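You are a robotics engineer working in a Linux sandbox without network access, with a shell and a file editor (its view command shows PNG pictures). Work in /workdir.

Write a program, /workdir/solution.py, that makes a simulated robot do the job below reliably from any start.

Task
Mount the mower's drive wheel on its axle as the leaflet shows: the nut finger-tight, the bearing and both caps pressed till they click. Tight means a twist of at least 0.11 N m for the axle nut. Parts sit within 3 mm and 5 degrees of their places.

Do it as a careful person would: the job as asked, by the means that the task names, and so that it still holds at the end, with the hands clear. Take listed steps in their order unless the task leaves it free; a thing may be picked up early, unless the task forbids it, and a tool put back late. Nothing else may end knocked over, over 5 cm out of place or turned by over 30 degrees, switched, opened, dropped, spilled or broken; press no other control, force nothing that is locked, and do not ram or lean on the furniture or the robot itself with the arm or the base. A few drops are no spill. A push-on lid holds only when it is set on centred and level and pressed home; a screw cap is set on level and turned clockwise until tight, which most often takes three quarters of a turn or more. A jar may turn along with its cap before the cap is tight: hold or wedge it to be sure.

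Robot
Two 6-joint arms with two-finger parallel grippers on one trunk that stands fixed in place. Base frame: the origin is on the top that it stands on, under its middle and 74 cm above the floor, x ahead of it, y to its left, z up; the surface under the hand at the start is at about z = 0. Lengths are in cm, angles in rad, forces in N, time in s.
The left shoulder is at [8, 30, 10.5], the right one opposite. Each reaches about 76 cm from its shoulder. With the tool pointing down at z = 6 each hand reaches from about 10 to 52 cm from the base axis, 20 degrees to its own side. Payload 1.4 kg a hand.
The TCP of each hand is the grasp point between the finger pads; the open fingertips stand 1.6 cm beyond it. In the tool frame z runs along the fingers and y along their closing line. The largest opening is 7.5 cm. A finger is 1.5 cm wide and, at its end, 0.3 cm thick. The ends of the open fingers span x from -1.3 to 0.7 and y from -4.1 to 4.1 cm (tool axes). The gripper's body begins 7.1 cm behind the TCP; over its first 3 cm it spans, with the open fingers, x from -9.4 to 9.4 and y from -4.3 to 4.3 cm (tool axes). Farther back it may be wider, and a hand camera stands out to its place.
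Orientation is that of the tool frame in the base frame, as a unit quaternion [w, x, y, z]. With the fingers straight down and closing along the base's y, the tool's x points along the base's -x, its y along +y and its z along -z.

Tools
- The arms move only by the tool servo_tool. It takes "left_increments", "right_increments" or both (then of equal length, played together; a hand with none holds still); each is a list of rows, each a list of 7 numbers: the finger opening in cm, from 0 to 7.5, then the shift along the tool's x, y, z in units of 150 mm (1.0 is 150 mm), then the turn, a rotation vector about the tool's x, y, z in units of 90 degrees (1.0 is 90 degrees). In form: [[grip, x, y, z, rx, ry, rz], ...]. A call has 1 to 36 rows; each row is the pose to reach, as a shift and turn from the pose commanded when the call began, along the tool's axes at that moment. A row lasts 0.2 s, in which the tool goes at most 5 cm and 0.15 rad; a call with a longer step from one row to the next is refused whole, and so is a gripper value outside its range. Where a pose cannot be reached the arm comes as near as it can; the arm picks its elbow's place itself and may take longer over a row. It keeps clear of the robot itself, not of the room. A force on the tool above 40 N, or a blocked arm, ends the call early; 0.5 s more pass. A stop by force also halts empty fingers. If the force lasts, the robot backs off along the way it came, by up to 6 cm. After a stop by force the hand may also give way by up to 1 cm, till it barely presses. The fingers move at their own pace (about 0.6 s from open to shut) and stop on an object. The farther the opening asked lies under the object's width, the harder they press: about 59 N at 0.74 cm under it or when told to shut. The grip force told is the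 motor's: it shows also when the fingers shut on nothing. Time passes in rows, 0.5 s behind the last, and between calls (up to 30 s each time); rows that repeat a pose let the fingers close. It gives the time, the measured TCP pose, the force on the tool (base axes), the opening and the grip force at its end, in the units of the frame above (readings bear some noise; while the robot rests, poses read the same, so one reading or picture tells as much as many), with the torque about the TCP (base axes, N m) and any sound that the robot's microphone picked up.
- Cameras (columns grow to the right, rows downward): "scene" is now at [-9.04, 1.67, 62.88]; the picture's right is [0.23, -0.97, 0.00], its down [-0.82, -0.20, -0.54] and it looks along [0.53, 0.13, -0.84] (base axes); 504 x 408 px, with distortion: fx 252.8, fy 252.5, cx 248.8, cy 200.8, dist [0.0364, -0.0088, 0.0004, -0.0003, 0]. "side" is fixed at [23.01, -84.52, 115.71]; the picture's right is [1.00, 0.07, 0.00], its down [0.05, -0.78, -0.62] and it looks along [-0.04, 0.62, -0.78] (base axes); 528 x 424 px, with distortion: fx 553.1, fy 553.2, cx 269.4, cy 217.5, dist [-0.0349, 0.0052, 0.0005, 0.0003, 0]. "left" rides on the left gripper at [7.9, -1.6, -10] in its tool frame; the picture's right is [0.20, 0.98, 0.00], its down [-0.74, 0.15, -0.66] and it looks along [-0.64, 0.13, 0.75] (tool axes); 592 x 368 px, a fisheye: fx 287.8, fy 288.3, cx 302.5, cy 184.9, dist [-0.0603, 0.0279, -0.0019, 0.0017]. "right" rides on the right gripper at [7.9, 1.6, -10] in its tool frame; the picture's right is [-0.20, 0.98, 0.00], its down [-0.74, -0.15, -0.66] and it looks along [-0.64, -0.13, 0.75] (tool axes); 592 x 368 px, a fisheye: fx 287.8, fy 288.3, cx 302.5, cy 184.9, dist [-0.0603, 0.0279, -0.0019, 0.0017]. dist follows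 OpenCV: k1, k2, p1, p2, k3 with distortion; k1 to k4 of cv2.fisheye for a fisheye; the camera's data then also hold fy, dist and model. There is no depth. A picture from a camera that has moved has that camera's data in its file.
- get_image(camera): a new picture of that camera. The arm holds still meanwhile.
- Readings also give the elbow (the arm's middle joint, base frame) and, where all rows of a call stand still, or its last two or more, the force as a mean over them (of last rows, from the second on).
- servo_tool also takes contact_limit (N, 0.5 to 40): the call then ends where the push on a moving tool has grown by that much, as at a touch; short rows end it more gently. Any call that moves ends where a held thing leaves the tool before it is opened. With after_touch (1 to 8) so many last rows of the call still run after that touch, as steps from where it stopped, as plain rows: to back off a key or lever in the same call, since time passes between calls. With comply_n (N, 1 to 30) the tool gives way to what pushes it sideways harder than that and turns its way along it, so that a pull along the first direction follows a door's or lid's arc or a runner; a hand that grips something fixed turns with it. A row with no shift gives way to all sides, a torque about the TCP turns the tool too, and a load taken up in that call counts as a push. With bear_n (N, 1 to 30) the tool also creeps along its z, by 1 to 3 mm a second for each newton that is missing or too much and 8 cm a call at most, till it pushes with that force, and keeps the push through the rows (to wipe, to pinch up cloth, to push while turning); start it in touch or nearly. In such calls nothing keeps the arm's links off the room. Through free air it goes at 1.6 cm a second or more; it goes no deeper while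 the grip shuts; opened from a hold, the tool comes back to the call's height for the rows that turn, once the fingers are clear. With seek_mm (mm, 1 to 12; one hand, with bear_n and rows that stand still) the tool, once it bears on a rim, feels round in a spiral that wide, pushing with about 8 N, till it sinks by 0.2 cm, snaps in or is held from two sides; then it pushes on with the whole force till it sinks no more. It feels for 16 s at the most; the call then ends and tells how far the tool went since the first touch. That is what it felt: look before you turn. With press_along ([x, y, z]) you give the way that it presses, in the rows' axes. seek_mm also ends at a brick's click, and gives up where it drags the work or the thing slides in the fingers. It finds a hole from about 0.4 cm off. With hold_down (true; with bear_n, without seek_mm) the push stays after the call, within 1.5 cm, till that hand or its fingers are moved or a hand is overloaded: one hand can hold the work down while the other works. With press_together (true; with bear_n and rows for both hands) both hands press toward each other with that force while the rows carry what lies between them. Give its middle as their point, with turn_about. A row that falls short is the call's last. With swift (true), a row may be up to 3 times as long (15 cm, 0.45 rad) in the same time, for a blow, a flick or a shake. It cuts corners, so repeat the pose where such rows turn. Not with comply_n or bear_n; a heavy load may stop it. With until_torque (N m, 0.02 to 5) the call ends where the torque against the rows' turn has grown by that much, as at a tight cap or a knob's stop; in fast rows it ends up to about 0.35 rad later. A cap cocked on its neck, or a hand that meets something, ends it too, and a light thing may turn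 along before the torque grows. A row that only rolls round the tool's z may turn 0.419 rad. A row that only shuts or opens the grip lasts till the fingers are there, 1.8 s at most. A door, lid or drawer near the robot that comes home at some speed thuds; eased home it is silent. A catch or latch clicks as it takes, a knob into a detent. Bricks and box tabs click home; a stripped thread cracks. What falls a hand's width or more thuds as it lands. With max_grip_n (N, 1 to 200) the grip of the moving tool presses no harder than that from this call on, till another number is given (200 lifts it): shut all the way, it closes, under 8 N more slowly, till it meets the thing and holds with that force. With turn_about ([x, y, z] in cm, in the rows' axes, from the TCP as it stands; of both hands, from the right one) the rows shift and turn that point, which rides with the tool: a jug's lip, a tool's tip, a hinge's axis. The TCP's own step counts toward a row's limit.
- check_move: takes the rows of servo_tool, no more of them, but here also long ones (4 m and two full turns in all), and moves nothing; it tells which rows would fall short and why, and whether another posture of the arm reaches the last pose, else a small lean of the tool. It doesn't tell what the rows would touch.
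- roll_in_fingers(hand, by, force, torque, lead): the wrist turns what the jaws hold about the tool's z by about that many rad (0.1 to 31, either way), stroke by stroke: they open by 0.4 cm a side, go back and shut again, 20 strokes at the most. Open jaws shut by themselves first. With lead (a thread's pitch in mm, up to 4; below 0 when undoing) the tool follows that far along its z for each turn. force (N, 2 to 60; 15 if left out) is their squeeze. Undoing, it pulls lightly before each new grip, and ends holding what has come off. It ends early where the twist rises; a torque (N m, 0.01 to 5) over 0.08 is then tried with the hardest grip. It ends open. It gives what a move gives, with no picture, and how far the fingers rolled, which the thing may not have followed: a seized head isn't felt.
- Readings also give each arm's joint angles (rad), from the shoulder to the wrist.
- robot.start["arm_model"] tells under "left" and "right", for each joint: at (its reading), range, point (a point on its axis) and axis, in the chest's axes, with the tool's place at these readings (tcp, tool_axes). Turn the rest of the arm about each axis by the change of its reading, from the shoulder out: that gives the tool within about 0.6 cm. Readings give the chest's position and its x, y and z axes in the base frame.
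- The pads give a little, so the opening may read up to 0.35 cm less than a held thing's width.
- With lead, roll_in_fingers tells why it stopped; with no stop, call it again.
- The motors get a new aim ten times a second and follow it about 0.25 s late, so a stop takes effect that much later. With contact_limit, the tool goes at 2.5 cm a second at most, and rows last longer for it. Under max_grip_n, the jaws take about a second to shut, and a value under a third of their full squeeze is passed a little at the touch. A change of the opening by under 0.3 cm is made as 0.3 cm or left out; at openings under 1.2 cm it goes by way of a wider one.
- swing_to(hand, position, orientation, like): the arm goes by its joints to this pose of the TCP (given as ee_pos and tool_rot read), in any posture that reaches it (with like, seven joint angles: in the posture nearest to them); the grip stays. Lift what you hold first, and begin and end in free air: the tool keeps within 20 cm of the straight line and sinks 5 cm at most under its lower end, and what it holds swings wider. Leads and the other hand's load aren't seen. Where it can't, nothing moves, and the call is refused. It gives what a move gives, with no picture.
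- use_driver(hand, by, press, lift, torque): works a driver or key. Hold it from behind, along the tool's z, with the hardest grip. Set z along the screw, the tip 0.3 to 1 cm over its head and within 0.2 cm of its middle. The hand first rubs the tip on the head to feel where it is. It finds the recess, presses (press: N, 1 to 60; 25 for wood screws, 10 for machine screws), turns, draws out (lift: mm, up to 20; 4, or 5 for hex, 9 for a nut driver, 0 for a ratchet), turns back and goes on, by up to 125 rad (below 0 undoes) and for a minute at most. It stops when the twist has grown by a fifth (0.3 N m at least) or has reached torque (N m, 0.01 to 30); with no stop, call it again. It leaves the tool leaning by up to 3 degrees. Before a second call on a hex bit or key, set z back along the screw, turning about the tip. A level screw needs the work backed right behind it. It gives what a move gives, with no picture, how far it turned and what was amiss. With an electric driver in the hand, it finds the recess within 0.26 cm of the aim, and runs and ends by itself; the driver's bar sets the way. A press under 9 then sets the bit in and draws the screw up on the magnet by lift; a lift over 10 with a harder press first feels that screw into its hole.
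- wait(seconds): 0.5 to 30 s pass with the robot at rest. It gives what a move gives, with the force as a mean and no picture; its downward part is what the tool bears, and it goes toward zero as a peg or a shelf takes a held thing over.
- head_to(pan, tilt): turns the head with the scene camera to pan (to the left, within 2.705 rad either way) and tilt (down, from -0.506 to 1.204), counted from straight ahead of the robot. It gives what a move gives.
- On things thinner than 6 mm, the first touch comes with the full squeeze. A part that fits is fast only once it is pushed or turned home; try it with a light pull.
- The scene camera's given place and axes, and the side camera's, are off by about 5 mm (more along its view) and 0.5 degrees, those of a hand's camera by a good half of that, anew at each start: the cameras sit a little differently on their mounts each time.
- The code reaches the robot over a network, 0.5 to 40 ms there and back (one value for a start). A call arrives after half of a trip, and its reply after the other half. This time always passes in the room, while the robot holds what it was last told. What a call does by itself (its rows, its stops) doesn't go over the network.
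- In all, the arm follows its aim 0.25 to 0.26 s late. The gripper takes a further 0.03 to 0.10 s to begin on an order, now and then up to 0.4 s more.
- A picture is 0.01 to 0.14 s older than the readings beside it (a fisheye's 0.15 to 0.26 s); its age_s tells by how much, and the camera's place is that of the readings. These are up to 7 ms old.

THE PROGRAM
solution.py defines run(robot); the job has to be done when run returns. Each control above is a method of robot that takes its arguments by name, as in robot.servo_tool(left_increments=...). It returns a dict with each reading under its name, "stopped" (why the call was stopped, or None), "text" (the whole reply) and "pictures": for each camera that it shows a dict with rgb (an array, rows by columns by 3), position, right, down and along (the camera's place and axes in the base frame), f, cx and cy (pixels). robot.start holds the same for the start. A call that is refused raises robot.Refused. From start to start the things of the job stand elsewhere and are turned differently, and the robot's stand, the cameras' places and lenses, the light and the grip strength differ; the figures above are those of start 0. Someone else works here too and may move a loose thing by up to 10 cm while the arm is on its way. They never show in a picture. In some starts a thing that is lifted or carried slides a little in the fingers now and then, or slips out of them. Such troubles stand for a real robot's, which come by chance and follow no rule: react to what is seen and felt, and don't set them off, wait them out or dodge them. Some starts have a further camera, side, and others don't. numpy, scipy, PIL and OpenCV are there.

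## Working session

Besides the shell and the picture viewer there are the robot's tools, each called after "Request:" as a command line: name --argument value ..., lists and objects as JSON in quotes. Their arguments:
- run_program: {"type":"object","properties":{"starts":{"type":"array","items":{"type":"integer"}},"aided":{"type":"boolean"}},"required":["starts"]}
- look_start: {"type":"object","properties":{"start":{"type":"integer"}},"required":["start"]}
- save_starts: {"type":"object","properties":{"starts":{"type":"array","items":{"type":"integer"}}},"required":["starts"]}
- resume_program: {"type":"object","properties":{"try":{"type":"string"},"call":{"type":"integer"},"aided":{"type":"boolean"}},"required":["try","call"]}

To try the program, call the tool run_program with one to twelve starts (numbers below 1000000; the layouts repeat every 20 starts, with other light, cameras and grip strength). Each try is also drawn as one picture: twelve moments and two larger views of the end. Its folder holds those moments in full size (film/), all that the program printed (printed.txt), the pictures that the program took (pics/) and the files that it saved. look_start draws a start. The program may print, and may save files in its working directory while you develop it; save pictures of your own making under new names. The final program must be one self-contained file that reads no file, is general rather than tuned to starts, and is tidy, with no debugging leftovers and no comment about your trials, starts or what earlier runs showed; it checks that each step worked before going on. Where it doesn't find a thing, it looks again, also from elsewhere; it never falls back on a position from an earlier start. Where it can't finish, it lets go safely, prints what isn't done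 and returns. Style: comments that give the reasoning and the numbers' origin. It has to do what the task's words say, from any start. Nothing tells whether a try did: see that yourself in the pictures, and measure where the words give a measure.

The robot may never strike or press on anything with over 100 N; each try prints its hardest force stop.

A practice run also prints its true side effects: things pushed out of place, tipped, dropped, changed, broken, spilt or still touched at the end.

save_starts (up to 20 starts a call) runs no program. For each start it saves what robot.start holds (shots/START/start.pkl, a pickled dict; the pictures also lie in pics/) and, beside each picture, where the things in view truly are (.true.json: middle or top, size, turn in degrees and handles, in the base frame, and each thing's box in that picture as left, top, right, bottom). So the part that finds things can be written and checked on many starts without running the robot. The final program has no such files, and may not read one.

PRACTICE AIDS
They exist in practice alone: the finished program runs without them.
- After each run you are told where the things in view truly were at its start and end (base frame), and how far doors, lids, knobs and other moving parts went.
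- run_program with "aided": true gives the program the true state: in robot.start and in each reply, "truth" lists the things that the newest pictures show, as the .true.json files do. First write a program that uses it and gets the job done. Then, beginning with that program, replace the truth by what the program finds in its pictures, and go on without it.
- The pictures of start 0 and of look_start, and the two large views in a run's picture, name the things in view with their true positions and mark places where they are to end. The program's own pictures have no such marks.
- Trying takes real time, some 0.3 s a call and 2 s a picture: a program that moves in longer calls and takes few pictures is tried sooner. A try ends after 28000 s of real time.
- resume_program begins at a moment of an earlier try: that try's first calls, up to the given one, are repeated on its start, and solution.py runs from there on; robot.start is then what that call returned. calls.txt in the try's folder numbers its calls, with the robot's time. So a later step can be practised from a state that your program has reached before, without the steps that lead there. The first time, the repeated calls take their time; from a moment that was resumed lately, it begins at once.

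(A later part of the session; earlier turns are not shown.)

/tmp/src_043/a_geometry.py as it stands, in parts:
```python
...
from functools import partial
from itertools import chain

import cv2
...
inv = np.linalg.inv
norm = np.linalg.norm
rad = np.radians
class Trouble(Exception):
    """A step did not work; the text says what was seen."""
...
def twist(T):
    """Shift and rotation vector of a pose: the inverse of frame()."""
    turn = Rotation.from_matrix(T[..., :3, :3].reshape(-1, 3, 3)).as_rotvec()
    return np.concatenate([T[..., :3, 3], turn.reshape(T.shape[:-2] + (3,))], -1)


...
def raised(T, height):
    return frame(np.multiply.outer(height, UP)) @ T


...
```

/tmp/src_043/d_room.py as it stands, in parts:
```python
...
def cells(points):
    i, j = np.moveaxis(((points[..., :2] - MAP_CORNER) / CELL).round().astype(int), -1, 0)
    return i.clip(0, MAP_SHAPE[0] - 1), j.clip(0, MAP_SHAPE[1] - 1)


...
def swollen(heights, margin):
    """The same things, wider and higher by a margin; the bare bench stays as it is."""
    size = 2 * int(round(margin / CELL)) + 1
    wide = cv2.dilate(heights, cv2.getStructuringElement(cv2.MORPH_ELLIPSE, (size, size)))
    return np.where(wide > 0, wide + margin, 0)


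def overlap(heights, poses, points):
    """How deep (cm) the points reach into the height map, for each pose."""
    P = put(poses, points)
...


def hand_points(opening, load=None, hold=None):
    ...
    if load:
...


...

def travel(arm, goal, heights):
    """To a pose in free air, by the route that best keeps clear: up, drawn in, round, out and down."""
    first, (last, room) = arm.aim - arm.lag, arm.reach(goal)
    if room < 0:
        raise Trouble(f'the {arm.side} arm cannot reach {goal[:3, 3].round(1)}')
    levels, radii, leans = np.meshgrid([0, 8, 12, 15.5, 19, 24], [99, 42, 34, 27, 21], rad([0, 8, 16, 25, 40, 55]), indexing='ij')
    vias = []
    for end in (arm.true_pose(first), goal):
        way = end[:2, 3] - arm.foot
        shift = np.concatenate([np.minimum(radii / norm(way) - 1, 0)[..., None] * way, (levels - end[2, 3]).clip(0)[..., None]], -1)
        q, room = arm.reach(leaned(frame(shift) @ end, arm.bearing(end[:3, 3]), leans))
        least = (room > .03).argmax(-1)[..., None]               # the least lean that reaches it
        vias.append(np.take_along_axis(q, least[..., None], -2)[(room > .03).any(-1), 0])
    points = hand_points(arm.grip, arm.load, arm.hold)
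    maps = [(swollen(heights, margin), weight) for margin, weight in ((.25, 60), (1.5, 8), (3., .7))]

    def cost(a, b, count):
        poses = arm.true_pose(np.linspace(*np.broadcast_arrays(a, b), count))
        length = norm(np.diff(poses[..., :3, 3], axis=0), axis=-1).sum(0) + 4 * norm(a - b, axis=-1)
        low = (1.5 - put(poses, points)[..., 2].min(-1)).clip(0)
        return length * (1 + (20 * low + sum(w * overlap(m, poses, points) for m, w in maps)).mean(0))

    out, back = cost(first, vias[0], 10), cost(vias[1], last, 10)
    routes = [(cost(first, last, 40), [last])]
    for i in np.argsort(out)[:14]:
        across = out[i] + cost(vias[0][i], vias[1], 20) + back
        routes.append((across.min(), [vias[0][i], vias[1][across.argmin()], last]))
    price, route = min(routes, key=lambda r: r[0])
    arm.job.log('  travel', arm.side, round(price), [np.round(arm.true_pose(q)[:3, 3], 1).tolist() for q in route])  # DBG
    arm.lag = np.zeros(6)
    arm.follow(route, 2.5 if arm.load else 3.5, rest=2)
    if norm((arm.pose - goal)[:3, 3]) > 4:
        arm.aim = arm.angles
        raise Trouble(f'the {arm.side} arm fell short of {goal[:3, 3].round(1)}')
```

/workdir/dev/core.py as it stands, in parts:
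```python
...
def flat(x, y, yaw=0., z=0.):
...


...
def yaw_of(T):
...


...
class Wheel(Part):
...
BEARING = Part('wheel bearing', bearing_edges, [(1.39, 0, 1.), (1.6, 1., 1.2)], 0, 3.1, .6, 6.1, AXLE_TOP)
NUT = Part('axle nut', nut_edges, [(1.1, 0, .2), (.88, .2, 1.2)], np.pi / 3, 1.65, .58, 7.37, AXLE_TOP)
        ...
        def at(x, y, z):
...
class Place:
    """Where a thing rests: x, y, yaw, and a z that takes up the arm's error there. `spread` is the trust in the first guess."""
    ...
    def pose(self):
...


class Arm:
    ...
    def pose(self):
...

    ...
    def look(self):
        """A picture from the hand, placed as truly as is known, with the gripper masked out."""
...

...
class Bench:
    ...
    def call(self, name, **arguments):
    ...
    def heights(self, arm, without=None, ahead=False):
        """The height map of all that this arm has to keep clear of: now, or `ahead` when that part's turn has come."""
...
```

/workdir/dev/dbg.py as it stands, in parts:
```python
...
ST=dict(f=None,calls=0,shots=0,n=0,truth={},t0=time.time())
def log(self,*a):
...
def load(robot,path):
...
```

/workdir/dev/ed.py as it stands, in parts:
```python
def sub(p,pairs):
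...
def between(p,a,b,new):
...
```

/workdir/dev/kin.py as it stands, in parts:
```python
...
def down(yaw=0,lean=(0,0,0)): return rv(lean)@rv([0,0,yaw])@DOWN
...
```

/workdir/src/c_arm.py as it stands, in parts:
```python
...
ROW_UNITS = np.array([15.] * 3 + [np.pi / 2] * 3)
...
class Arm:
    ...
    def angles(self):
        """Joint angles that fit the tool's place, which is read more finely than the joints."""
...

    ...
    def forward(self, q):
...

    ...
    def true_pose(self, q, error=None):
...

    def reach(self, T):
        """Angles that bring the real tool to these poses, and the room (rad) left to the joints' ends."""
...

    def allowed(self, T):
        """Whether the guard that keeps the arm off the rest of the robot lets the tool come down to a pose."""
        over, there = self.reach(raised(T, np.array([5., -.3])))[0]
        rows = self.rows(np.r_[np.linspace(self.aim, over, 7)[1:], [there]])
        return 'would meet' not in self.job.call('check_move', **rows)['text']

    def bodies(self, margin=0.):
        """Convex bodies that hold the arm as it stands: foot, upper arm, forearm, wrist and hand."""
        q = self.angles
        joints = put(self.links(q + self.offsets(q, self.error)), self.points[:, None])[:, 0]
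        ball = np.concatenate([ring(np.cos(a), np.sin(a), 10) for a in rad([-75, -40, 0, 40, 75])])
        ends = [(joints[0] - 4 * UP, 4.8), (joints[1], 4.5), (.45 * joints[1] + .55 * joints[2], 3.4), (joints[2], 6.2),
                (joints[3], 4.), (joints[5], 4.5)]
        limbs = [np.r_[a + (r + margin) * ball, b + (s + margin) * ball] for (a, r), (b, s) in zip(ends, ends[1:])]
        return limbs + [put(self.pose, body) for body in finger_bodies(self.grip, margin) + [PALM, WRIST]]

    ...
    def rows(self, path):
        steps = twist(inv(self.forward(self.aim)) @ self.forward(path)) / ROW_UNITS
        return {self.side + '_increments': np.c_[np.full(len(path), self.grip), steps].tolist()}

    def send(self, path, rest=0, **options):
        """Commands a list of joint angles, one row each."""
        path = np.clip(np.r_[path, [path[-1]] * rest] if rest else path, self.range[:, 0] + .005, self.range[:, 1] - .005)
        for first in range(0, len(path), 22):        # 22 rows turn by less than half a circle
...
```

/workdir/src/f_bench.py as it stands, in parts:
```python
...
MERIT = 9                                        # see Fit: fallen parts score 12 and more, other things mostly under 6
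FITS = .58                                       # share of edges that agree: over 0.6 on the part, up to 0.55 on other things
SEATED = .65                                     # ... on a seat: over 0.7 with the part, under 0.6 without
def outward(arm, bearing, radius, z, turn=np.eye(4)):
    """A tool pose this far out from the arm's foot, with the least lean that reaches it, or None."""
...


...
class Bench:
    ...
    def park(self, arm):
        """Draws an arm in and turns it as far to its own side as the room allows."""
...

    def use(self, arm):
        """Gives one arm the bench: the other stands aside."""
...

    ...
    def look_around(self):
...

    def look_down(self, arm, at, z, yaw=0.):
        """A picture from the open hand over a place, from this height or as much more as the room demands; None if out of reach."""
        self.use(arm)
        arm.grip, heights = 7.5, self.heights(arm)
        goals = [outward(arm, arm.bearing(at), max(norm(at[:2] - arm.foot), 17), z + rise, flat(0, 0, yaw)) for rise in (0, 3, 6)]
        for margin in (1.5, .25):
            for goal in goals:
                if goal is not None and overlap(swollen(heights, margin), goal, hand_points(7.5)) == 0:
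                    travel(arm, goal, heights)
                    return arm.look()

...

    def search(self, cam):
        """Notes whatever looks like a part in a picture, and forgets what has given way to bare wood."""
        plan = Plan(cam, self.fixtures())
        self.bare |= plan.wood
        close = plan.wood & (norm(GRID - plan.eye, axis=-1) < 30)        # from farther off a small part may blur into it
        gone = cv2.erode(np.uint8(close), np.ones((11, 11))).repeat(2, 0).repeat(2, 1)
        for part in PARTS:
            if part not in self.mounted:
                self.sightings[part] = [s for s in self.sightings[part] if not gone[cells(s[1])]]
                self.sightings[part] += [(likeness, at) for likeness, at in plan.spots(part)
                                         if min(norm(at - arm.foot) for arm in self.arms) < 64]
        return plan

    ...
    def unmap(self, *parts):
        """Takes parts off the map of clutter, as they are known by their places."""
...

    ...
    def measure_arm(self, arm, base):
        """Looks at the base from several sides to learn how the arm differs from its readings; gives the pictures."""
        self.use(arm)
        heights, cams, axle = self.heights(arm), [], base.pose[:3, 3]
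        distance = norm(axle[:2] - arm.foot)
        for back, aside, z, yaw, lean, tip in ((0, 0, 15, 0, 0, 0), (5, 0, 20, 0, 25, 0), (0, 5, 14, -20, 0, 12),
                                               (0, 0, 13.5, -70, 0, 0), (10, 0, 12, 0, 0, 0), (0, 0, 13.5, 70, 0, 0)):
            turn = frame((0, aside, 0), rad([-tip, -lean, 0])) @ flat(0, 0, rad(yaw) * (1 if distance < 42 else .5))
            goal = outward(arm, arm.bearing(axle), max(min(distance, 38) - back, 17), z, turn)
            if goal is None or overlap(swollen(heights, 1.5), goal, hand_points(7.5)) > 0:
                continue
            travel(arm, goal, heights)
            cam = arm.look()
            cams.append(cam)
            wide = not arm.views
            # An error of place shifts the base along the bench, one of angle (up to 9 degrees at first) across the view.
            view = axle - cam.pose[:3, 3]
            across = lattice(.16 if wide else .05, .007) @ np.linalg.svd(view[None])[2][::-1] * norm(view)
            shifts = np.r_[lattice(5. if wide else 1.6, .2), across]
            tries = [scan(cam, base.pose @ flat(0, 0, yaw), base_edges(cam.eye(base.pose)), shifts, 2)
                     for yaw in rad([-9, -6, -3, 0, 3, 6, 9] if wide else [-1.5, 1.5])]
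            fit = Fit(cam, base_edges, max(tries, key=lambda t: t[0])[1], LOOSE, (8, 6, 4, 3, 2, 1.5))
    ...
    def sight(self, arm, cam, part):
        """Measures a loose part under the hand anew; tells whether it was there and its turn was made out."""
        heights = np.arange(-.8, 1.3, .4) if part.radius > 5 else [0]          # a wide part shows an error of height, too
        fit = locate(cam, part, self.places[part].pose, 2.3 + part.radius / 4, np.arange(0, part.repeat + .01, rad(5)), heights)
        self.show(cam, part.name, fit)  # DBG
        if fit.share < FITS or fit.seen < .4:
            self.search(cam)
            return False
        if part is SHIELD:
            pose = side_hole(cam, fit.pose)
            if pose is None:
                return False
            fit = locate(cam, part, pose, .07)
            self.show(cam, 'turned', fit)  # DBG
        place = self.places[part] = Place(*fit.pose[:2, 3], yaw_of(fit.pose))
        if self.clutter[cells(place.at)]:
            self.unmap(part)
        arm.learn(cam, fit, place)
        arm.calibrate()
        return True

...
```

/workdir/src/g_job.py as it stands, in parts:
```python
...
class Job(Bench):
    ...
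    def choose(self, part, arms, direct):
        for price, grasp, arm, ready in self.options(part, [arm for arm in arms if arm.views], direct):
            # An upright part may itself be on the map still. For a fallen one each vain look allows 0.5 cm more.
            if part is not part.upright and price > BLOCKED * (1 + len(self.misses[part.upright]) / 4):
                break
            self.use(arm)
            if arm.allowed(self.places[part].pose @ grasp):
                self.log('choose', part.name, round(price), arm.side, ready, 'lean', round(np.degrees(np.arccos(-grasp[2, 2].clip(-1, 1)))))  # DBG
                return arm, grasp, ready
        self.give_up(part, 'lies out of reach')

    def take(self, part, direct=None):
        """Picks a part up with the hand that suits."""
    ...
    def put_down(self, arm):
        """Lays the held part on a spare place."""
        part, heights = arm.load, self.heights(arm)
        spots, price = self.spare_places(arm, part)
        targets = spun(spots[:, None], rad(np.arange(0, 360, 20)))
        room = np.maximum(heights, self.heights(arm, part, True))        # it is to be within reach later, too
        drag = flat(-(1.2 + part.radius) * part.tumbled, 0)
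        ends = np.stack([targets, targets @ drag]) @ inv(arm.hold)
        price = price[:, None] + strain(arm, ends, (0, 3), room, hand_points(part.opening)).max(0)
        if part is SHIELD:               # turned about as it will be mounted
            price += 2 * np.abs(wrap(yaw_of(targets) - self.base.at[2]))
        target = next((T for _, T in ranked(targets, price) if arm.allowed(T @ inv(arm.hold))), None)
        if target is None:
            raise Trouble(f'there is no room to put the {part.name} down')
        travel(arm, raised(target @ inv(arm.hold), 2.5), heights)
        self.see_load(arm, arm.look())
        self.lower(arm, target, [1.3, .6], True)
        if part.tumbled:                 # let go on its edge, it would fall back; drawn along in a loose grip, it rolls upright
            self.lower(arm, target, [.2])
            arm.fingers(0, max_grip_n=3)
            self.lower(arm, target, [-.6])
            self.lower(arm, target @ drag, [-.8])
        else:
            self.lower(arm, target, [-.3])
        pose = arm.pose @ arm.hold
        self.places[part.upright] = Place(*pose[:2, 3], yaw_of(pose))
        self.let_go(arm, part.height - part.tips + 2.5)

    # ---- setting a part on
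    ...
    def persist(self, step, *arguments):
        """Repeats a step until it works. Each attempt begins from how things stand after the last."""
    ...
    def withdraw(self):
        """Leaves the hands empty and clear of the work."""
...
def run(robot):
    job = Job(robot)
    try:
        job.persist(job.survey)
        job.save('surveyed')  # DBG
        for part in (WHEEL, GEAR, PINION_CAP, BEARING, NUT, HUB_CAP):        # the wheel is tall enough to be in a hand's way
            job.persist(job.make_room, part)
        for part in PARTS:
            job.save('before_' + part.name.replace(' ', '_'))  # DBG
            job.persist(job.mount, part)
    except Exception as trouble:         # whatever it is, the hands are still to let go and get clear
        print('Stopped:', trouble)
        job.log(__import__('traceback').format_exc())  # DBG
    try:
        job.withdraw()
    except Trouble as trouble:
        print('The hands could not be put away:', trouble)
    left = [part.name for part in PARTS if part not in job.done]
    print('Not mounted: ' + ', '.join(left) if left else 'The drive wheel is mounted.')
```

View /workdir/runs/048_start1039/film.png

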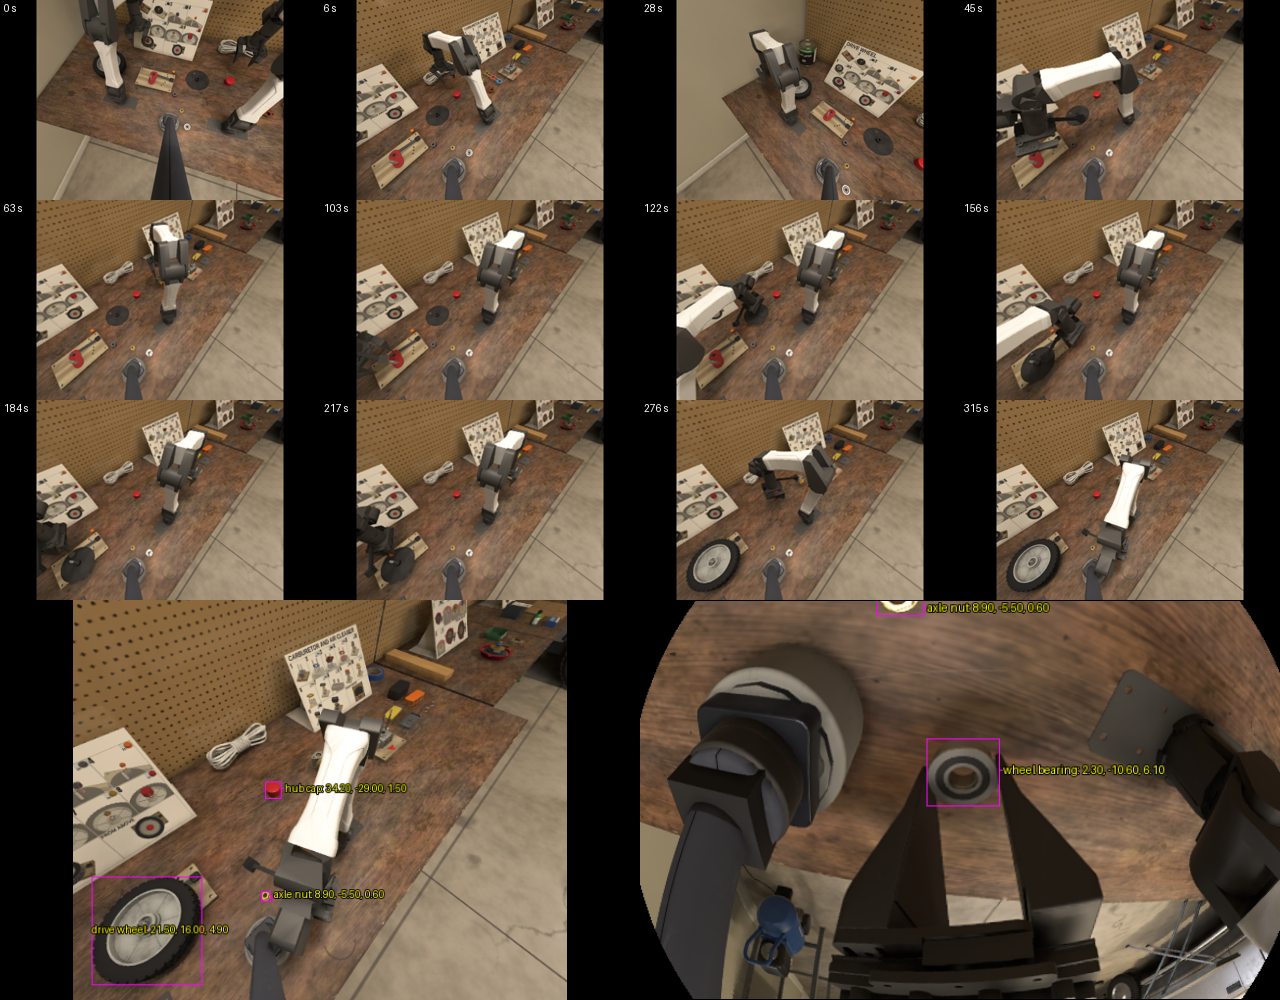

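```bash
cd /workdir; grep -h "check " runs/048_start1039/log.txt | head -1; grep -l "SHORT" runs/04*/log.txt | head; grep -h "SHORT" runs/04*/log.txt | cut -c1-220 | head; python3 - <<'E'
import sys; sys.path.insert(0,'dev')
from ed import *
between('c_arm.py','    def allowed(','    def bodies','''    def allowed(self, corners):
        """Whether the guard that keeps the arm off the rest of the robot lets it run through these joint angles."""
        path = np.concatenate([np.linspace(a, b, 7)[1:] for a, b in zip([self.aim, *corners], corners)])
        return 'would meet' not in self.job.call('check_move', **self.rows(path))['text']

''')
sub('c_arm.py',[('''        steps = twist(inv(self.forward(self.aim)) @ self.forward(path)) / ROW_UNITS
        return {self.side + '_increments': np.c_[np.full(len(path), self.grip), steps].tolist()}
''','''        steps = twist(inv(self.forward(self.aim)) @ self.forward(path))
        for before, turn in zip(steps[:, 3:], steps[1:, 3:]):
            if norm(turn - before) > np.pi:          # past half a circle the turn has to go on the same way round
                turn *= 1 - 2 * np.pi / norm(turn)
        return {self.side + '_increments': np.c_[np.full(len(path), self.grip), steps / ROW_UNITS].tolist()}
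''')])
sub('a_geometry.py',[('from itertools import chain\n','from itertools import chain, islice\n')])
sub('d_room.py',[('''def travel(arm, goal, heights):
    """To a pose in free air, by the route that best keeps clear: up, drawn in, round, out and down."""
    first, (last, room) = arm.aim - arm.lag, arm.reach(goal)
    if room < 0:
        raise Trouble(f'the {arm.side} arm cannot reach {goal[:3, 3].round(1)}')
    levels, radii, leans = np.meshgrid([0, 8, 12, 15.5, 19, 24], [99, 42, 34, 27, 21], rad([0, 8, 16, 25, 40, 55]), indexing='ij')
''','''def routes(arm, goal, heights):
    """Joint angles that lead to a pose (up, drawn in, round, out and down); first the routes that best keep clear."""
    first, last = arm.aim - arm.lag, arm.reach(goal)[0]
    levels, radii, leans = np.meshgrid([0, 8, 12, 15.5, 19, 24], [99, 42, 34, 27, 21, 17], rad([0, 8, 16, 25, 40, 55]), indexing='ij')
''')])
between('d_room.py','    routes = [(cost(first','    arm.lag = np.zeros(6)','''    ways = [(cost(first, last, 40), [last])]
    for i in np.argsort(out)[:14]:
        across = out[i] + cost(vias[0][i], vias[1], 20) + back
        ways.append((across.min(), [vias[0][i], vias[1][across.argmin()], last]))
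    for price, route in sorted(ways, key=lambda way: way[0]):
        arm.job.log('  travel', arm.side, round(price), [np.round(arm.true_pose(q)[:3, 3], 1).tolist() for q in route])  # DBG
        yield route


def accessible(arm, tool, heights):
    """Whether the robot's guard lets the tool come down to a pose, straight from where it is or by one of the routes."""
    over, there = arm.reach(raised(tool, np.array([5., -.3])))[0]
    return any(arm.allowed([*route, there]) for route in chain([[over]], islice(routes(arm, raised(tool, 5), heights), 2)))


def travel(arm, goal, heights):
    """To a pose in free air."""
    if arm.reach(goal)[1] < 0:
        raise Trouble(f'the {arm.side} arm cannot reach {goal[:3, 3].round(1)}')
    route = next(filter(arm.allowed, islice(routes(arm, goal, heights), 8)), None)
    if route is None:
        raise Trouble(f"the robot's own body bars the {arm.side} arm from {goal[:3, 3].round(1)}")
''')
sub('g_job.py',[('if arm.allowed(self.places[part].pose @ grasp):','if accessible(arm, self.places[part].pose @ grasp, self.heights(arm)):'),
('if arm.allowed(T @ inv(arm.hold))), None)','if accessible(arm, T @ inv(arm.hold), heights)), None)')])
E
python3 build.py; cat > solution.py <<'E'
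import sys
sys.path.insert(0,'/workdir/dev')
from dbg import *
ST['limit']=1500
def run(robot):
    job=load(robot,'/workdir/runs/048_start1039/state_before_wheel_bearing.pkl')
    job.persist(job.mount,BEARING)
    job.take(NUT)
E
```

```text
[173 264s]    check left hand would fall short: row 7 (row 7: the arm would meet the robot's body; short by 3.5 cm and 0.0 rad; no clear posture reaches the last pose fro
runs/040_start18/log.txt
[89 244s]    SHORT right row 9 (row 9: the arm would meet the robot's body; short by 2.0 cm and 0.035 rad)
[108 317s]    SHORT right row 9 (row 9: the arm would meet the robot's body; short by 1.5 cm and 0.035 rad)
[128 390s]    SHORT right row 9 (row 9: the arm would meet the robot's body; short by 3.8 cm and 0.07 rad)
[148 459s]    SHORT right row 9 (row 9: the arm would meet the robot's body; short by 2.4 cm and 0.052 rad)
[169 531s]    SHORT right row 9 (row 9: the arm would meet the robot's body; short by 3.5 cm and 0.052 rad)
[190 600s]    SHORT right row 9 (row 9: the arm would meet the robot's body; short by 2.3 cm and 0.052 rad)
[212 671s]    SHORT right row 9 (row 9: the arm would meet the robot's body; short by 3.3 cm and 0.052 rad)
[236 743s]    SHORT right row 9 (row 9: the arm would meet the robot's body; short by 2.8 cm and 0.052 rad)
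[260 815s]    SHORT right row 11 (row 11: the arm would meet the robot's body; short by 1.1 cm and 0.0 rad)
[262 817s]    SHORT right row 1 (row 1: the arm would meet the robot's body; short by 0.4 cm and 0.017 rad)
```

Request:
resume_program --try "048_start1039" --call 172

```text
start 1039: the program ran to its end; ended at 401 s after 119 calls; force stops 0; side effects: wh nut is still touched; picture: runs/049_start1039/film.png
truly, at the start (base frame, cm): dust shield middle [31.2, -10.9, 0.8], turned -60.0 degrees; pinion gear middle [17.4, 0.5, 0.7], turned 73.0 degrees; drive wheel middle [26.4, 45.4, 2.2], turned 130.0 degrees; pinion cap middle [32.9, 4.7, 0.5], turned 175.0 degrees; wheel bearing middle [0.9, -9.8, 0.6], turned 141.0 degrees; axle nut middle [8.9, -5.5, 0.6], turned -29.0 degrees; hub cap middle [34.2, -29.0, 1.5], turned -150.0 degrees; wheel leaflet middle [54.7, 15.3, 13.3], turned -92.0 degrees; hank of rope middle [59.0, -33.0, 4.4], turned -84.0 degrees; carburetor middle [30.7, -49.5, 2.6], turned -102.0 degrees; insulator block middle [20.7, -49.3, 0.7], turned -82.0 degrees; spacer plate middle [33.5, -60.0, 1.6], turned -90.0 degrees; carburetor gasket middle [27.0, -60.0, 1.5], turned -90.0 degrees; gasket stand middle [27.0, -60.0, 0.7], turned -90.0 degrees; paint can middle [56.0, 64.0, 7.9], turned -70.0 degrees
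truly, at the end (base frame, cm): dust shield middle [21.5, 16.1, 3.1], turned -90.0 degrees; pinion gear middle [26.5, 16.0, 3.3], turned 135.0 degrees; drive wheel middle [21.5, 16.0, 4.9], turned 60.0 degrees; pinion cap middle [26.5, 16.0, 4.5], turned 145.0 degrees; wheel bearing middle [21.5, 16.0, 6.7], turned -140.0 degrees; axle nut middle [8.9, -5.3, 3.0], turned -28.0 degrees; hub cap middle [34.2, -29.0, 1.5], turned -150.0 degrees; insulator block middle [20.7, -49.3, 0.7], turned -82.0 degrees; port gasket middle [20.5, -60.0, 1.5], turned -90.0 degrees; carburetor middle [30.7, -49.5, 2.6], turned -102.0 degrees; carburetor gasket middle [27.0, -60.0, 1.5], turned -90.0 degrees; gasket stand middle [27.0, -60.0, 0.7], turned -90.0 degrees; spacer plate middle [33.5, -60.0, 1.6], turned -90.0 degrees
```

```bash
cd /workdir; grep "check\|travel\|choose\|TROUBLE\|SHORT" runs/049_start1039/log.txt | cut -c1-210 | head -70
```

```text
[173 264s]    check left hand would fall short: row 12 (row 12: the arm would meet the robot's body; short by 0.6 cm and 0.0 rad; no clear posture reaches the last pose f
[173 264s]   travel left 378 [[21.0, 15.2, 13.5], [0.4, -9.9, 7.2], [0.4, -9.9, 7.2]]
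[174 264s]    check left hand would fall short: row 24 (row 24: the arm would meet the robot's body; short by 0.7 cm and 0.0 rad; no clear posture reaches the last pose f
[174 264s]   travel left 378 [[21.0, 15.2, 13.5], [0.4, -9.9, 7.2], [0.4, -9.9, 7.2]]
[175 264s]    check left hand would fall short: row 24 (row 24: the arm would meet the robot's body; short by 0.7 cm and 0.0 rad; no clear posture reaches the last pose f
[176 264s]    check left hand would fall short: row 10, 11, 12 (row 10: the arm would meet the robot's body; short by 0.3 cm and 0.0 rad; no clear posture reaches the las
[176 264s]   travel left 624 [[0.5, -9.8, 7.2]]
[177 264s]    check left hand would fall short: row 10, 11, 12 (row 10: the arm would meet the robot's body; short by 0.3 cm and 0.0 rad; no clear posture reaches the las
[177 264s]   travel left 629 [[21.0, 15.2, 13.5], [0.5, -9.8, 7.2], [0.5, -9.8, 7.2]]
[178 264s]    check left hand would fall short: row 23, 24 (row 23: the arm would meet the robot's body; short by 1.1 cm and 0.0 rad; no clear posture reaches the last po
[179 264s]    check left hand would fall short: row 12 (row 12: the arm would meet the robot's body; short by 0.6 cm and 0.0 rad; no clear posture reaches the last pose f
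[179 264s]   travel left 378 [[21.0, 15.2, 13.5], [0.4, -9.9, 7.2], [0.4, -9.9, 7.2]]
[180 264s]    check left hand would fall short: row 24 (row 24: the arm would meet the robot's body; short by 0.7 cm and 0.0 rad; no clear posture reaches the last pose f
[180 264s]   travel left 378 [[21.0, 15.2, 13.5], [0.4, -9.9, 7.2], [0.4, -9.9, 7.2]]
[181 264s]    check left hand would fall short: row 24 (row 24: the arm would meet the robot's body; short by 0.7 cm and 0.0 rad; no clear posture reaches the last pose f
[182 264s]    check left hand would fall short: row 10, 11, 12 (row 10: the arm would meet the robot's body; short by 0.3 cm and 0.0 rad; no clear posture reaches the las
[182 264s]   travel left 624 [[0.5, -9.8, 7.2]]
[183 264s]    check left hand would fall short: row 10, 11, 12 (row 10: the arm would meet the robot's body; short by 0.3 cm and 0.0 rad; no clear posture reaches the las
[183 264s]   travel left 629 [[21.0, 15.2, 13.5], [0.5, -9.8, 7.2], [0.5, -9.8, 7.2]]
[184 264s]    check left hand would fall short: row 23, 24 (row 23: the arm would meet the robot's body; short by 1.1 cm and 0.0 rad; no clear posture reaches the last po
[185 264s]    check left hand would fall short: row 10, 11, 12 (row 10: the arm would meet the robot's body; short by 0.9 cm and 0.0 rad; no clear posture reaches the las
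[185 264s]   travel left 2534 [[0.7, -9.6, 7.3]]
[186 264s]    check left hand would fall short: row 10, 11, 12 (row 10: the arm would meet the robot's body; short by 0.9 cm and 0.0 rad; no clear posture reaches the las
[186 264s]   travel left 2540 [[21.0, 15.2, 13.5], [0.7, -9.6, 7.3], [0.7, -9.6, 7.3]]
[187 264s]    check left hand would fall short: row 22, 23, 24 (row 22: the arm would meet the robot's body; short by 0.7 cm and 0.0 rad; no clear posture reaches the las
[188 264s]    check left hand would fall short: row 10, 11, 12 (row 10: the arm would meet the robot's body; short by 0.9 cm and 0.0 rad; no clear posture reaches the las
[188 264s]   travel left 2534 [[0.7, -9.6, 7.3]]
[189 264s]    check left hand would fall short: row 10, 11, 12 (row 10: the arm would meet the robot's body; short by 0.9 cm and 0.0 rad; no clear posture reaches the las
[189 264s]   travel left 2540 [[21.0, 15.2, 13.5], [0.7, -9.6, 7.3], [0.7, -9.6, 7.3]]
[190 264s]    check left hand would fall short: row 22, 23, 24 (row 22: the arm would meet the robot's body; short by 0.7 cm and 0.0 rad; no clear posture reaches the las
[190 264s]   travel left 50 [[21.0, 15.2, 13.5], [11.2, 49.3, 15.0], [11.2, 49.3, 15.0]]
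[193 274s]    check right hand would fall short: row 8, 9, 10, 11, 12 (row 8: the arm would meet the robot's body; short by 0.5 cm and 0.0 rad; no clear posture reaches t
[193 274s]   travel right 101 [[11.2, -49.3, 15.0], [1.4, -13.6, 12.0], [0.4, -9.9, 7.1]]
[194 274s]    check right hand would fall short: row 21, 22, 23, 24 (row 21: the arm would meet the robot's body; short by 0.7 cm and 0.0 rad; no clear posture reaches th
[194 274s]   travel right 101 [[11.2, -49.3, 15.0], [1.4, -13.6, 12.0], [0.4, -9.9, 7.1]]
[195 274s]    check right hand would fall short: row 21, 22, 23, 24 (row 21: the arm would meet the robot's body; short by 0.7 cm and 0.0 rad; no clear posture reaches th
[196 274s] choose wheel bearing 33 right False lean 24
[196 274s]   travel right 123 [[11.2, -49.3, 15.0], [1.4, -13.6, 15.5], [0.5, -10.6, 5.9]]
[201 283s]    check right hand would fall short: row 9, 10 (row 9: the arm would meet the robot's body; short by 0.6 cm and 0.0 rad; another posture of the arm reaches th
[201 283s]   travel right 179 [[0.5, -10.6, 12.0], [1.4, -13.6, 19.0], [0.6, -10.7, 7.1]]
[202 283s] choose wheel bearing 24 right False lean 0
[202 283s]   travel right 196 [[0.5, -10.6, 12.0], [1.4, -13.6, 19.0], [0.6, -10.7, 4.4]]
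[214 299s]    check right hand would fall short: row 1, 2, 3, 4, 5, 6, 7, 8, 9, 10, 11, 12 (row 1: the arm would meet the robot's body; short by 3.1 cm and 0.541 rad; ano
[214 299s]   travel right 46 [[1.4, -13.6, 8.0], [13.6, -14.8, 15.5], [18.0, -6.0, 7.0]]
[215 299s]   travel right 48 [[1.4, -13.6, 8.0], [13.6, -14.8, 12.0], [18.0, -6.0, 4.5]]
[224 317s]   travel right 68 [[15.4, -11.2, 8.0], [11.2, -49.3, 15.0], [11.2, -49.3, 15.0]]
[227 323s] choose wheel bearing 4 left True lean 0
[227 323s]   travel left 83 [[11.2, 49.3, 15.0], [11.4, 13.9, 15.5], [18.0, -5.9, 5.8]]
[232 331s] choose wheel bearing 4 left True lean 0
[232 331s]   travel left 5 [[17.9, -6.0, 4.4]]
[242 342s]   travel left 37 [[16.8, -2.3, 12.0], [21.0, 15.3, 13.0], [21.0, 15.3, 13.0]]
[256 360s]   travel left 8 [[21.0, 15.2, 13.5]]
[259 364s]   travel left 3 [[21.0, 15.2, 11.8]]
[273 383s] choose axle nut 5 left True lean 0
[273 383s]   travel left 40 [[20.9, 15.2, 12.0], [9.0, -3.9, 12.0], [9.3, -6.4, 5.8]]
[277 387s] choose axle nut 11 left True lean 0
[277 387s]   travel left 7 [[8.4, -6.3, 4.4]]
```

```bash
cd /workdir; for r in 1036 1040; do grep -B9 -A12 "TROUBLE" runs/048_start$r/log.txt | grep -v calibrate | cut -c1-200; echo; done; grep -n "believe\|TROUBLE\|choose\|pinion gear" runs/048_start1032/log.txt | cut -c1-200 | sed -n 6,40p
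```

```text
[137 241s]   travel left 60 [[21.8, -19.0, 5.7]]
[139 246s]   fit 52 pic 40 pinion cap: share 1.00 seen 1.00 [ 22.23 -19.67  -0.3    0.01   0.07  -0.  ]
[140 246s] choose pinion cap 12 left True lean 16
[140 246s]   travel left 3 [[21.9, -19.5, 4.2]]
[144 251s]   settled 1 [ 0.07 -0.01 -0.07 -0.18  0.14  0.15] lag [  2.6 -20.8   7.8  -7.6   2.7   6.3]
[145 251s]   fit 53 pic 41 pinion cap: share 0.97 seen 1.00 [ 22.18 -19.68  -0.01  -0.03   0.02  -0.06]
[151 257s]   settled 4 [ 0.1   0.03  0.5  -0.18  0.03  0.03] lag [  2.6   9.1 -21.5  18.5   1.9  -0.2]
[151 257s] TROUBLE pinion cap something keeps the left hand from [ 21.8 -19.5   1.8]
[155 263s] choose pinion cap 13 left True lean 16
[155 263s]   travel left 9 [[22.1, -19.3, 5.6]]
[157 266s]   fit 54 pic 42 pinion cap: share 0.89 seen 1.00 [ 22.31 -19.72  -0.28   0.02  -0.02  -0.04]
[158 266s] choose pinion cap 13 left True lean 16
[158 266s]   travel left 3 [[22.2, -19.3, 4.2]]
[162 271s]   settled 1 [-0.09  0.03 -0.23 -0.12 -0.29  0.09] lag [ -5.5 -17.1  -1.6  -0.5  -7.7  -3.2]
[163 271s]   fit 55 pic 43 pinion cap: share 0.87 seen 1.00 [ 22.37 -19.72  -0.06  -0.04  -0.03  -0.01]
[165 274s]   settled 1 [-0.01 -0.05 -0.   -0.14  0.02  0.18] lag [ -4.9 -17.6   7.2  -8.5  -5.7  -5. ]
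[166 275s]    call servo_tool {'max_grip_n': 200} stopped: None {}
[167 275s]   load moved [ 0.15  0.02  0.01  0.02  0.28 -0.  ] opening 1.79

[159 270s]   travel left 38 [[26.0, 16.1, 13.5], [27.9, -14.4, 5.7], [27.9, -14.4, 5.7]]
[161 274s]   fit 58 pic 45 pinion cap: share 0.95 seen 1.00 [ 28.41 -14.8   -0.16   0.04  -0.02   0.  ]
[162 274s] choose pinion cap 8 left True lean 16
[162 274s]   travel left 3 [[28.2, -14.4, 4.3]]
[166 280s]   settled 1 [-0.06 -0.01 -0.04 -0.01 -0.08  0.09] lag [  0.1  15.6 -14.3   1.4   1.5  -1.9]
[167 280s]   fit 59 pic 46 pinion cap: share 0.89 seen 1.00 [ 28.64 -14.78  -0.12  -0.03  -0.01   0.03]
[173 286s]   settled 4 [-0.59 -0.08  0.16  0.12 -1.35 -0.06] lag [-0.8 -0.3  2.6 22.7  5.   2.4]
[173 286s] TROUBLE pinion cap something keeps the left hand from [ 28.3 -14.4   1.8]
[177 291s] choose pinion cap 9 left True lean 16
[177 291s]   travel left 7 [[28.5, -14.4, 5.6]]
[179 294s]   fit 60 pic 47 pinion cap: share 0.84 seen 1.00 [ 28.61 -14.77  -0.09   0.04  -0.04  -0.05]
[180 294s] choose pinion cap 9 left True lean 16
[180 294s]   travel left 2 [[28.6, -14.3, 4.3]]
[183 298s]   settled 1 [-0.09  0.1  -0.08 -0.03 -0.57  0.14] lag [-1.7 -5.5 -6.3  3.1 -3.2 -2.6]
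[184 298s]   fit 61 pic 48 pinion cap: share 0.87 seen 1.00 [ 28.6  -14.79   0.04  -0.01  -0.02  -0.07]
[185 300s]   settled 0 [ 0.04  0.01 -0.1   0.02 -0.18 -0.11] lag [-1.7 -5.5 -6.3  3.1 -3.2 -2.6]
[186 301s]    call servo_tool {'max_grip_n': 200} stopped: None {}
[187 301s]   load moved [ 0.06 -0.01 -0.1   0.35  0.07 -0.  ] opening 1.72

84:[77 158s] believe pinion gear [  5.9 -42.2] 0.64
85:[78 158s] choose wheel bearing 29 right False lean 16
89:[81 165s] choose wheel bearing 29 right False lean 16
108:[99 189s] choose dust shield 11 right True lean 0
113:[103 196s] choose dust shield 5 right True lean 0
154:[136 248s] choose pinion gear 36 right False lean 24
156:[139 256s]   fit 42 pic 48 pinion gear: share 0.49 seen 1.00 [  8.41 -40.1    0.06   0.01   0.01   9.78]
158:[141 259s]   fit 43 pic 49 pinion gear: share 0.49 seen 1.00 [  8.61 -44.87   0.05  -0.01  -0.02  20.11]
159:[141 259s] TROUBLE pinion gear the pinion gear is not to be made out where it was seen
160:[144 263s] believe pinion gear [ 21.5 -51.1] 0.82
161:[145 263s] choose pinion gear 163 right False lean 40
163:[147 269s]   fit 44 pic 50 pinion gear: share 0.58 seen 1.00 [ 20.57 -50.16   0.24   0.15  -0.14   7.41]
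165:[148 269s] choose pinion gear 122 right False lean 40
168:[151 274s]   fit 45 pic 51 pinion gear: share 0.47 seen 1.00 [ 20.51 -50.01   0.1    0.08   0.05   6.85]
169:[151 274s] TROUBLE pinion gear the pinion gear is no longer under the hand
187:[187 337s] believe pinion gear [ 36.8 -28.5] 0.68
188:[188 337s] choose pinion gear 29 right False lean 24
190:[190 343s]   fit 46 pic 67 pinion gear: share 1.00 seen 1.00 [ 36.63 -28.07  -0.02   0.03  -0.02  23.41]
193:[191 343s] choose pinion gear 56 right False lean 24
196:[196 356s]   fit 47 pic 68 pinion gear: share 0.89 seen 1.00 [ 36.6  -28.13  -0.08  -0.15   0.29  23.61]
201:[202 362s]   fit 48 pic 69 held pinion gear: share 0.82 seen 0.63 [ 36.7  -28.14  -0.02   0.17  -0.15  23.55]
203:[204 364s]   fit 49 pic 70 held pinion gear: share 0.94 seen 0.62 [ 36.44 -28.1    2.37   0.19   1.09  23.12]
206:[208 370s]   fit 50 pic 71 held pinion gear: share 0.94 seen 0.62 [ 32.94 -35.77   2.46  -0.34   0.79 -99.44]
211:[214 379s] choose pinion gear 5 right True lean 8
213:[216 382s]   fit 51 pic 72 pinion gear: share 0.94 seen 1.00 [ 33.01 -35.85   0.02   0.04   0.02 -99.24]
215:[217 382s] choose pinion gear 5 right True lean 8
218:[221 386s]   fit 52 pic 73 pinion gear: share 0.91 seen 1.00 [ 33.12 -35.79  -0.03  -0.09   0.38 -99.02]
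223:[229 394s]   fit 53 pic 74 held pinion gear: share 0.85 seen 0.58 [ 33.11 -35.74   0.07  -0.06   0.56 -98.77]
225:[231 396s]   fit 54 pic 75 held pinion gear: share 0.98 seen 0.58 [ 32.86 -35.7    2.57  -0.61   1.46 -98.88]
228:[233 400s]   fit 55 pic 76 held pinion gear: share 0.98 seen 0.58 [ 36.78 -13.99   6.74   0.25   0.04 -80.59]
235:[237 405s]   fit 57 pic 77 held pinion gear: share 1.00 seen 0.58 [ 37.09 -13.67   5.58   0.16   0.01 -80.02]
247:[246 418s]   fit 60 pic 78 seated pinion gear: share 0.90 seen 1.00 [ 36.88 -13.69   2.54   0.01   0.32   3.5 ]
250:[247 418s] choose pinion cap 7 right True lean 8
254:[250 423s] choose pinion cap 7 right True lean 8
293:[279 460s] choose drive wheel 19 right True lean 16
```

```bash
cd /workdir; python3 - <<'E'
import sys; sys.path.insert(0,'dev')
from ed import *
between('d_room.py','def accessible(','    arm.lag = np.zeros(6)','''def accessible(arm, tool, heights, rise=5.):
    """Whether the robot's guard lets the tool come down to a pose from this far over it, directly or by one of the routes."""
    over, there = arm.reach(raised(tool, np.array([rise, -.3])))[0]
    return any(arm.allowed([*route, there]) for route in chain([[over]], islice(routes(arm, raised(tool, rise), heights), 2)))


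def travel(arm, goal, heights):
    """To a pose in free air, if possible by a route that the guard lets pass."""
    if arm.reach(goal)[1] < 0:
        raise Trouble(f'the {arm.side} arm cannot reach {goal[:3, 3].round(1)}')
    best = list(islice(routes(arm, goal, heights), 6))
    route = next(filter(arm.allowed, best), best[0])
    arm.job.log('  travel', arm.side, [r is route for r in best].index(True), [np.round(arm.true_pose(q)[:3, 3], 1).tolist() for q in route])  # DBG
''')
sub('d_room.py',[('''    for price, route in sorted(ways, key=lambda way: way[0]):
        arm.job.log('  travel', arm.side, round(price), [np.round(arm.true_pose(q)[:3, 3], 1).tolist() for q in route])  # DBG
        yield route
''','''    yield from (route for _, route in sorted(ways, key=lambda way: way[0]))
''')])
between('f_bench.py','    def look_down(','    def search(','''    def look_from(self, arm, goal, margin):
        """A picture from the open hand at this pose; None if it cannot get there or would not keep this margin to the things."""
        if goal is None or overlap(swollen(self.heights(arm), margin), goal, hand_points(7.5)) > 0:
            return None
        self.use(arm)
        arm.grip, heights = 7.5, self.heights(arm)
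        if accessible(arm, goal, heights, 0):
            travel(arm, goal, heights)
            return arm.look()

    def look_down(self, arm, at, z, yaw=0.):
        """A picture over a place, from this height or as much more as the room demands; None if it is out of reach."""
        goals = [outward(arm, arm.bearing(at), max(norm(at[:2] - arm.foot), 17), z + rise, flat(0, 0, yaw)) for rise in (0, 3, 6)]
        return next(filter(None, (self.look_from(arm, goal, margin) for margin in (1.5, .25) for goal in goals)), None)

    def look_everywhere(self):
        """Pictures from ever more places: from the hand as it is, from the head, then from both hands all round."""
        if self.busy:
            yield self.busy.look()
            self.park(self.busy)
        yield from self.look_around()
        for arm in self.arms:
            for bearing in np.sign(arm.foot[1]) * rad([60, 30, 0, -35, -70, -105]):
                if cam := self.look_from(arm, outward(arm, bearing, 20, 16), 2):
                    yield cam
        if self.busy:
            self.park(self.busy)
        yield from self.look_around()

''')
sub('f_bench.py',[('''        self.use(arm)
        heights, cams, axle = self.heights(arm), [], base.pose[:3, 3]
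''','''        cams, axle = [], base.pose[:3, 3]
'''),('''            goal = outward(arm, arm.bearing(axle), max(min(distance, 38) - back, 17), z, turn)
            if goal is None or overlap(swollen(heights, 1.5), goal, hand_points(7.5)) > 0:
                continue
            travel(arm, goal, heights)
            cam = arm.look()
''','''            cam = self.look_from(arm, outward(arm, arm.bearing(axle), max(min(distance, 38) - back, 17), z, turn), 1.5)
            if cam is None:
                continue
'''),("FITS = .58                                       # share of edges that agree: over 0.6 on the part, up to 0.55 on other things",
"FITS = .6                                        # share of edges that agree: mostly over 0.7 on the part, under 0.58 on others"),
('''        if self.clutter[cells(place.at)]:
            self.unmap(part)
''','''        self.sightings[part].append((1., place.at[:2]))
        if self.clutter[cells(place.at)]:
            self.unmap(part)
''')])
sub('g_job.py',[('''        self.places[part.upright] = Place(*pose[:2, 3], yaw_of(pose))
''','''        self.places[part.upright] = Place(*pose[:2, 3], yaw_of(pose))
        self.sightings[part.upright].append((1., pose[:2, 3]))           # so that it is not taken for another part
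'''),('''        job.withdraw()
''','''        job.persist(job.withdraw)
''')])
E
python3 build.py; grep -n "other.bodies\|other is self.busy" src/*.py; sed -n '/def best_guess/,/def unmap/p' src/f_bench.py
```

```text
src/f_bench.py:94:        bodies = other.bodies()[:3 if other is self.busy else None]                # a busy arm will be parked first
src/f_bench.py:201:        supports = relief(self.fixtures() + [body for other, place in self.places.items() for body in other.bodies(place.pose)])
    def best_guess(self, part):
        """The likeliest sighting; one that another part fits better or that was tried in vain counts less."""
        def worth(likeness, at):
            if part in self.dropped and self.clutter[cells(at)]:         # that was there before the part fell
                likeness *= .2
            rivals = {other for other in PARTS if other is not part and other not in self.mounted
                      for l, p in self.sightings[other] if l > likeness and norm(p - at) < 1.5}
            taken = any(norm(self.places[other].at[:2] - at) < 2 for other in rivals if other in self.places)
            return likeness * (.5 if taken else .8 if rivals else 1) * .5 ** sum(norm(p - at) < 2 for p in self.misses[part])
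        return max(((worth(*s), s[1]) for s in self.sightings[part]), key=lambda s: s[0], default=(0, None))

    def unmap(self, *parts):
```

```bash
cd /workdir; python3 - <<'E'
import sys; sys.path.insert(0,'dev')
from ed import *
sub('f_bench.py',[("        self.sightings[part].append((1., place.at[:2]))\n","")])
sub('c_arm.py',[('''        for before, turn in zip(steps[:, 3:], steps[1:, 3:]):
            if norm(turn - before) > np.pi:          # past half a circle the turn has to go on the same way round
                turn *= 1 - 2 * np.pi / norm(turn)
''','''        for before, turn in zip(steps[:, 3:], steps[1:, 3:]):        # past half a circle a turn has to go on the same way round
            axis = turn / (norm(turn) + 1e-9)
            turn += 2 * np.pi * np.round((before - turn) @ axis / (2 * np.pi)) * axis
''')])
E
python3 build.py; cp dev/drv_full.py solution.py; sed -n '/^def routes/,$p' src/d_room.py
```

```text
def routes(arm, goal, heights):
    """Joint angles that lead to a pose (up, drawn in, round, out and down); first the routes that best keep clear."""
    first, last = arm.aim - arm.lag, arm.reach(goal)[0]
    levels, radii, leans = np.meshgrid([0, 8, 12, 15.5, 19, 24], [99, 42, 34, 27, 21, 17], rad([0, 8, 16, 25, 40, 55]), indexing='ij')
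    vias = []
    for end in (arm.true_pose(first), goal):
        way = end[:2, 3] - arm.foot
        shift = np.concatenate([np.minimum(radii / norm(way) - 1, 0)[..., None] * way, (levels - end[2, 3]).clip(0)[..., None]], -1)
        q, room = arm.reach(leaned(frame(shift) @ end, arm.bearing(end[:3, 3]), leans))
        least = (room > .03).argmax(-1)[..., None]               # the least lean that reaches it
        vias.append(np.take_along_axis(q, least[..., None], -2)[(room > .03).any(-1), 0])
    points = hand_points(arm.grip, arm.load, arm.hold)
    maps = [(swollen(heights, margin), weight) for margin, weight in ((.25, 60), (1.5, 8), (3., .7))]

    def cost(a, b, count):
        poses = arm.true_pose(np.linspace(*np.broadcast_arrays(a, b), count))
        length = norm(np.diff(poses[..., :3, 3], axis=0), axis=-1).sum(0) + 4 * norm(a - b, axis=-1)
        low = (1.5 - put(poses, points)[..., 2].min(-1)).clip(0)
        return length * (1 + (20 * low + sum(w * overlap(m, poses, points) for m, w in maps)).mean(0))

    out, back = cost(first, vias[0], 10), cost(vias[1], last, 10)
    ways = [(cost(first, last, 40), [last])]
    for i in np.argsort(out)[:14]:
        across = out[i] + cost(vias[0][i], vias[1], 20) + back
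        ways.append((across.min(), [vias[0][i], vias[1][across.argmin()], last]))
    yield from (route for _, route in sorted(ways, key=lambda way: way[0]))


def accessible(arm, tool, heights, rise=5.):
    """Whether the robot's guard lets the tool come down to a pose from this far over it, directly or by one of the routes."""
    over, there = arm.reach(raised(tool, np.array([rise, -.3])))[0]
    return any(arm.allowed([*route, there]) for route in chain([[over]], islice(routes(arm, raised(tool, rise), heights), 2)))


def travel(arm, goal, heights):
    """To a pose in free air, if possible by a route that the guard lets pass."""
    if arm.reach(goal)[1] < 0:
        raise Trouble(f'the {arm.side} arm cannot reach {goal[:3, 3].round(1)}')
    best = list(islice(routes(arm, goal, heights), 6))
    route = next(filter(arm.allowed, best), best[0])
    arm.job.log('  travel', arm.side, [r is route for r in best].index(True), [np.round(arm.true_pose(q)[:3, 3], 1).tolist() for q in route])  # DBG
    arm.lag = np.zeros(6)
    arm.follow(route, 2.5 if arm.load else 3.5, rest=2)
    if norm((arm.pose - goal)[:3, 3]) > 4:
        arm.aim = arm.angles
        raise Trouble(f'the {arm.side} arm fell short of {goal[:3, 3].round(1)}')
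```

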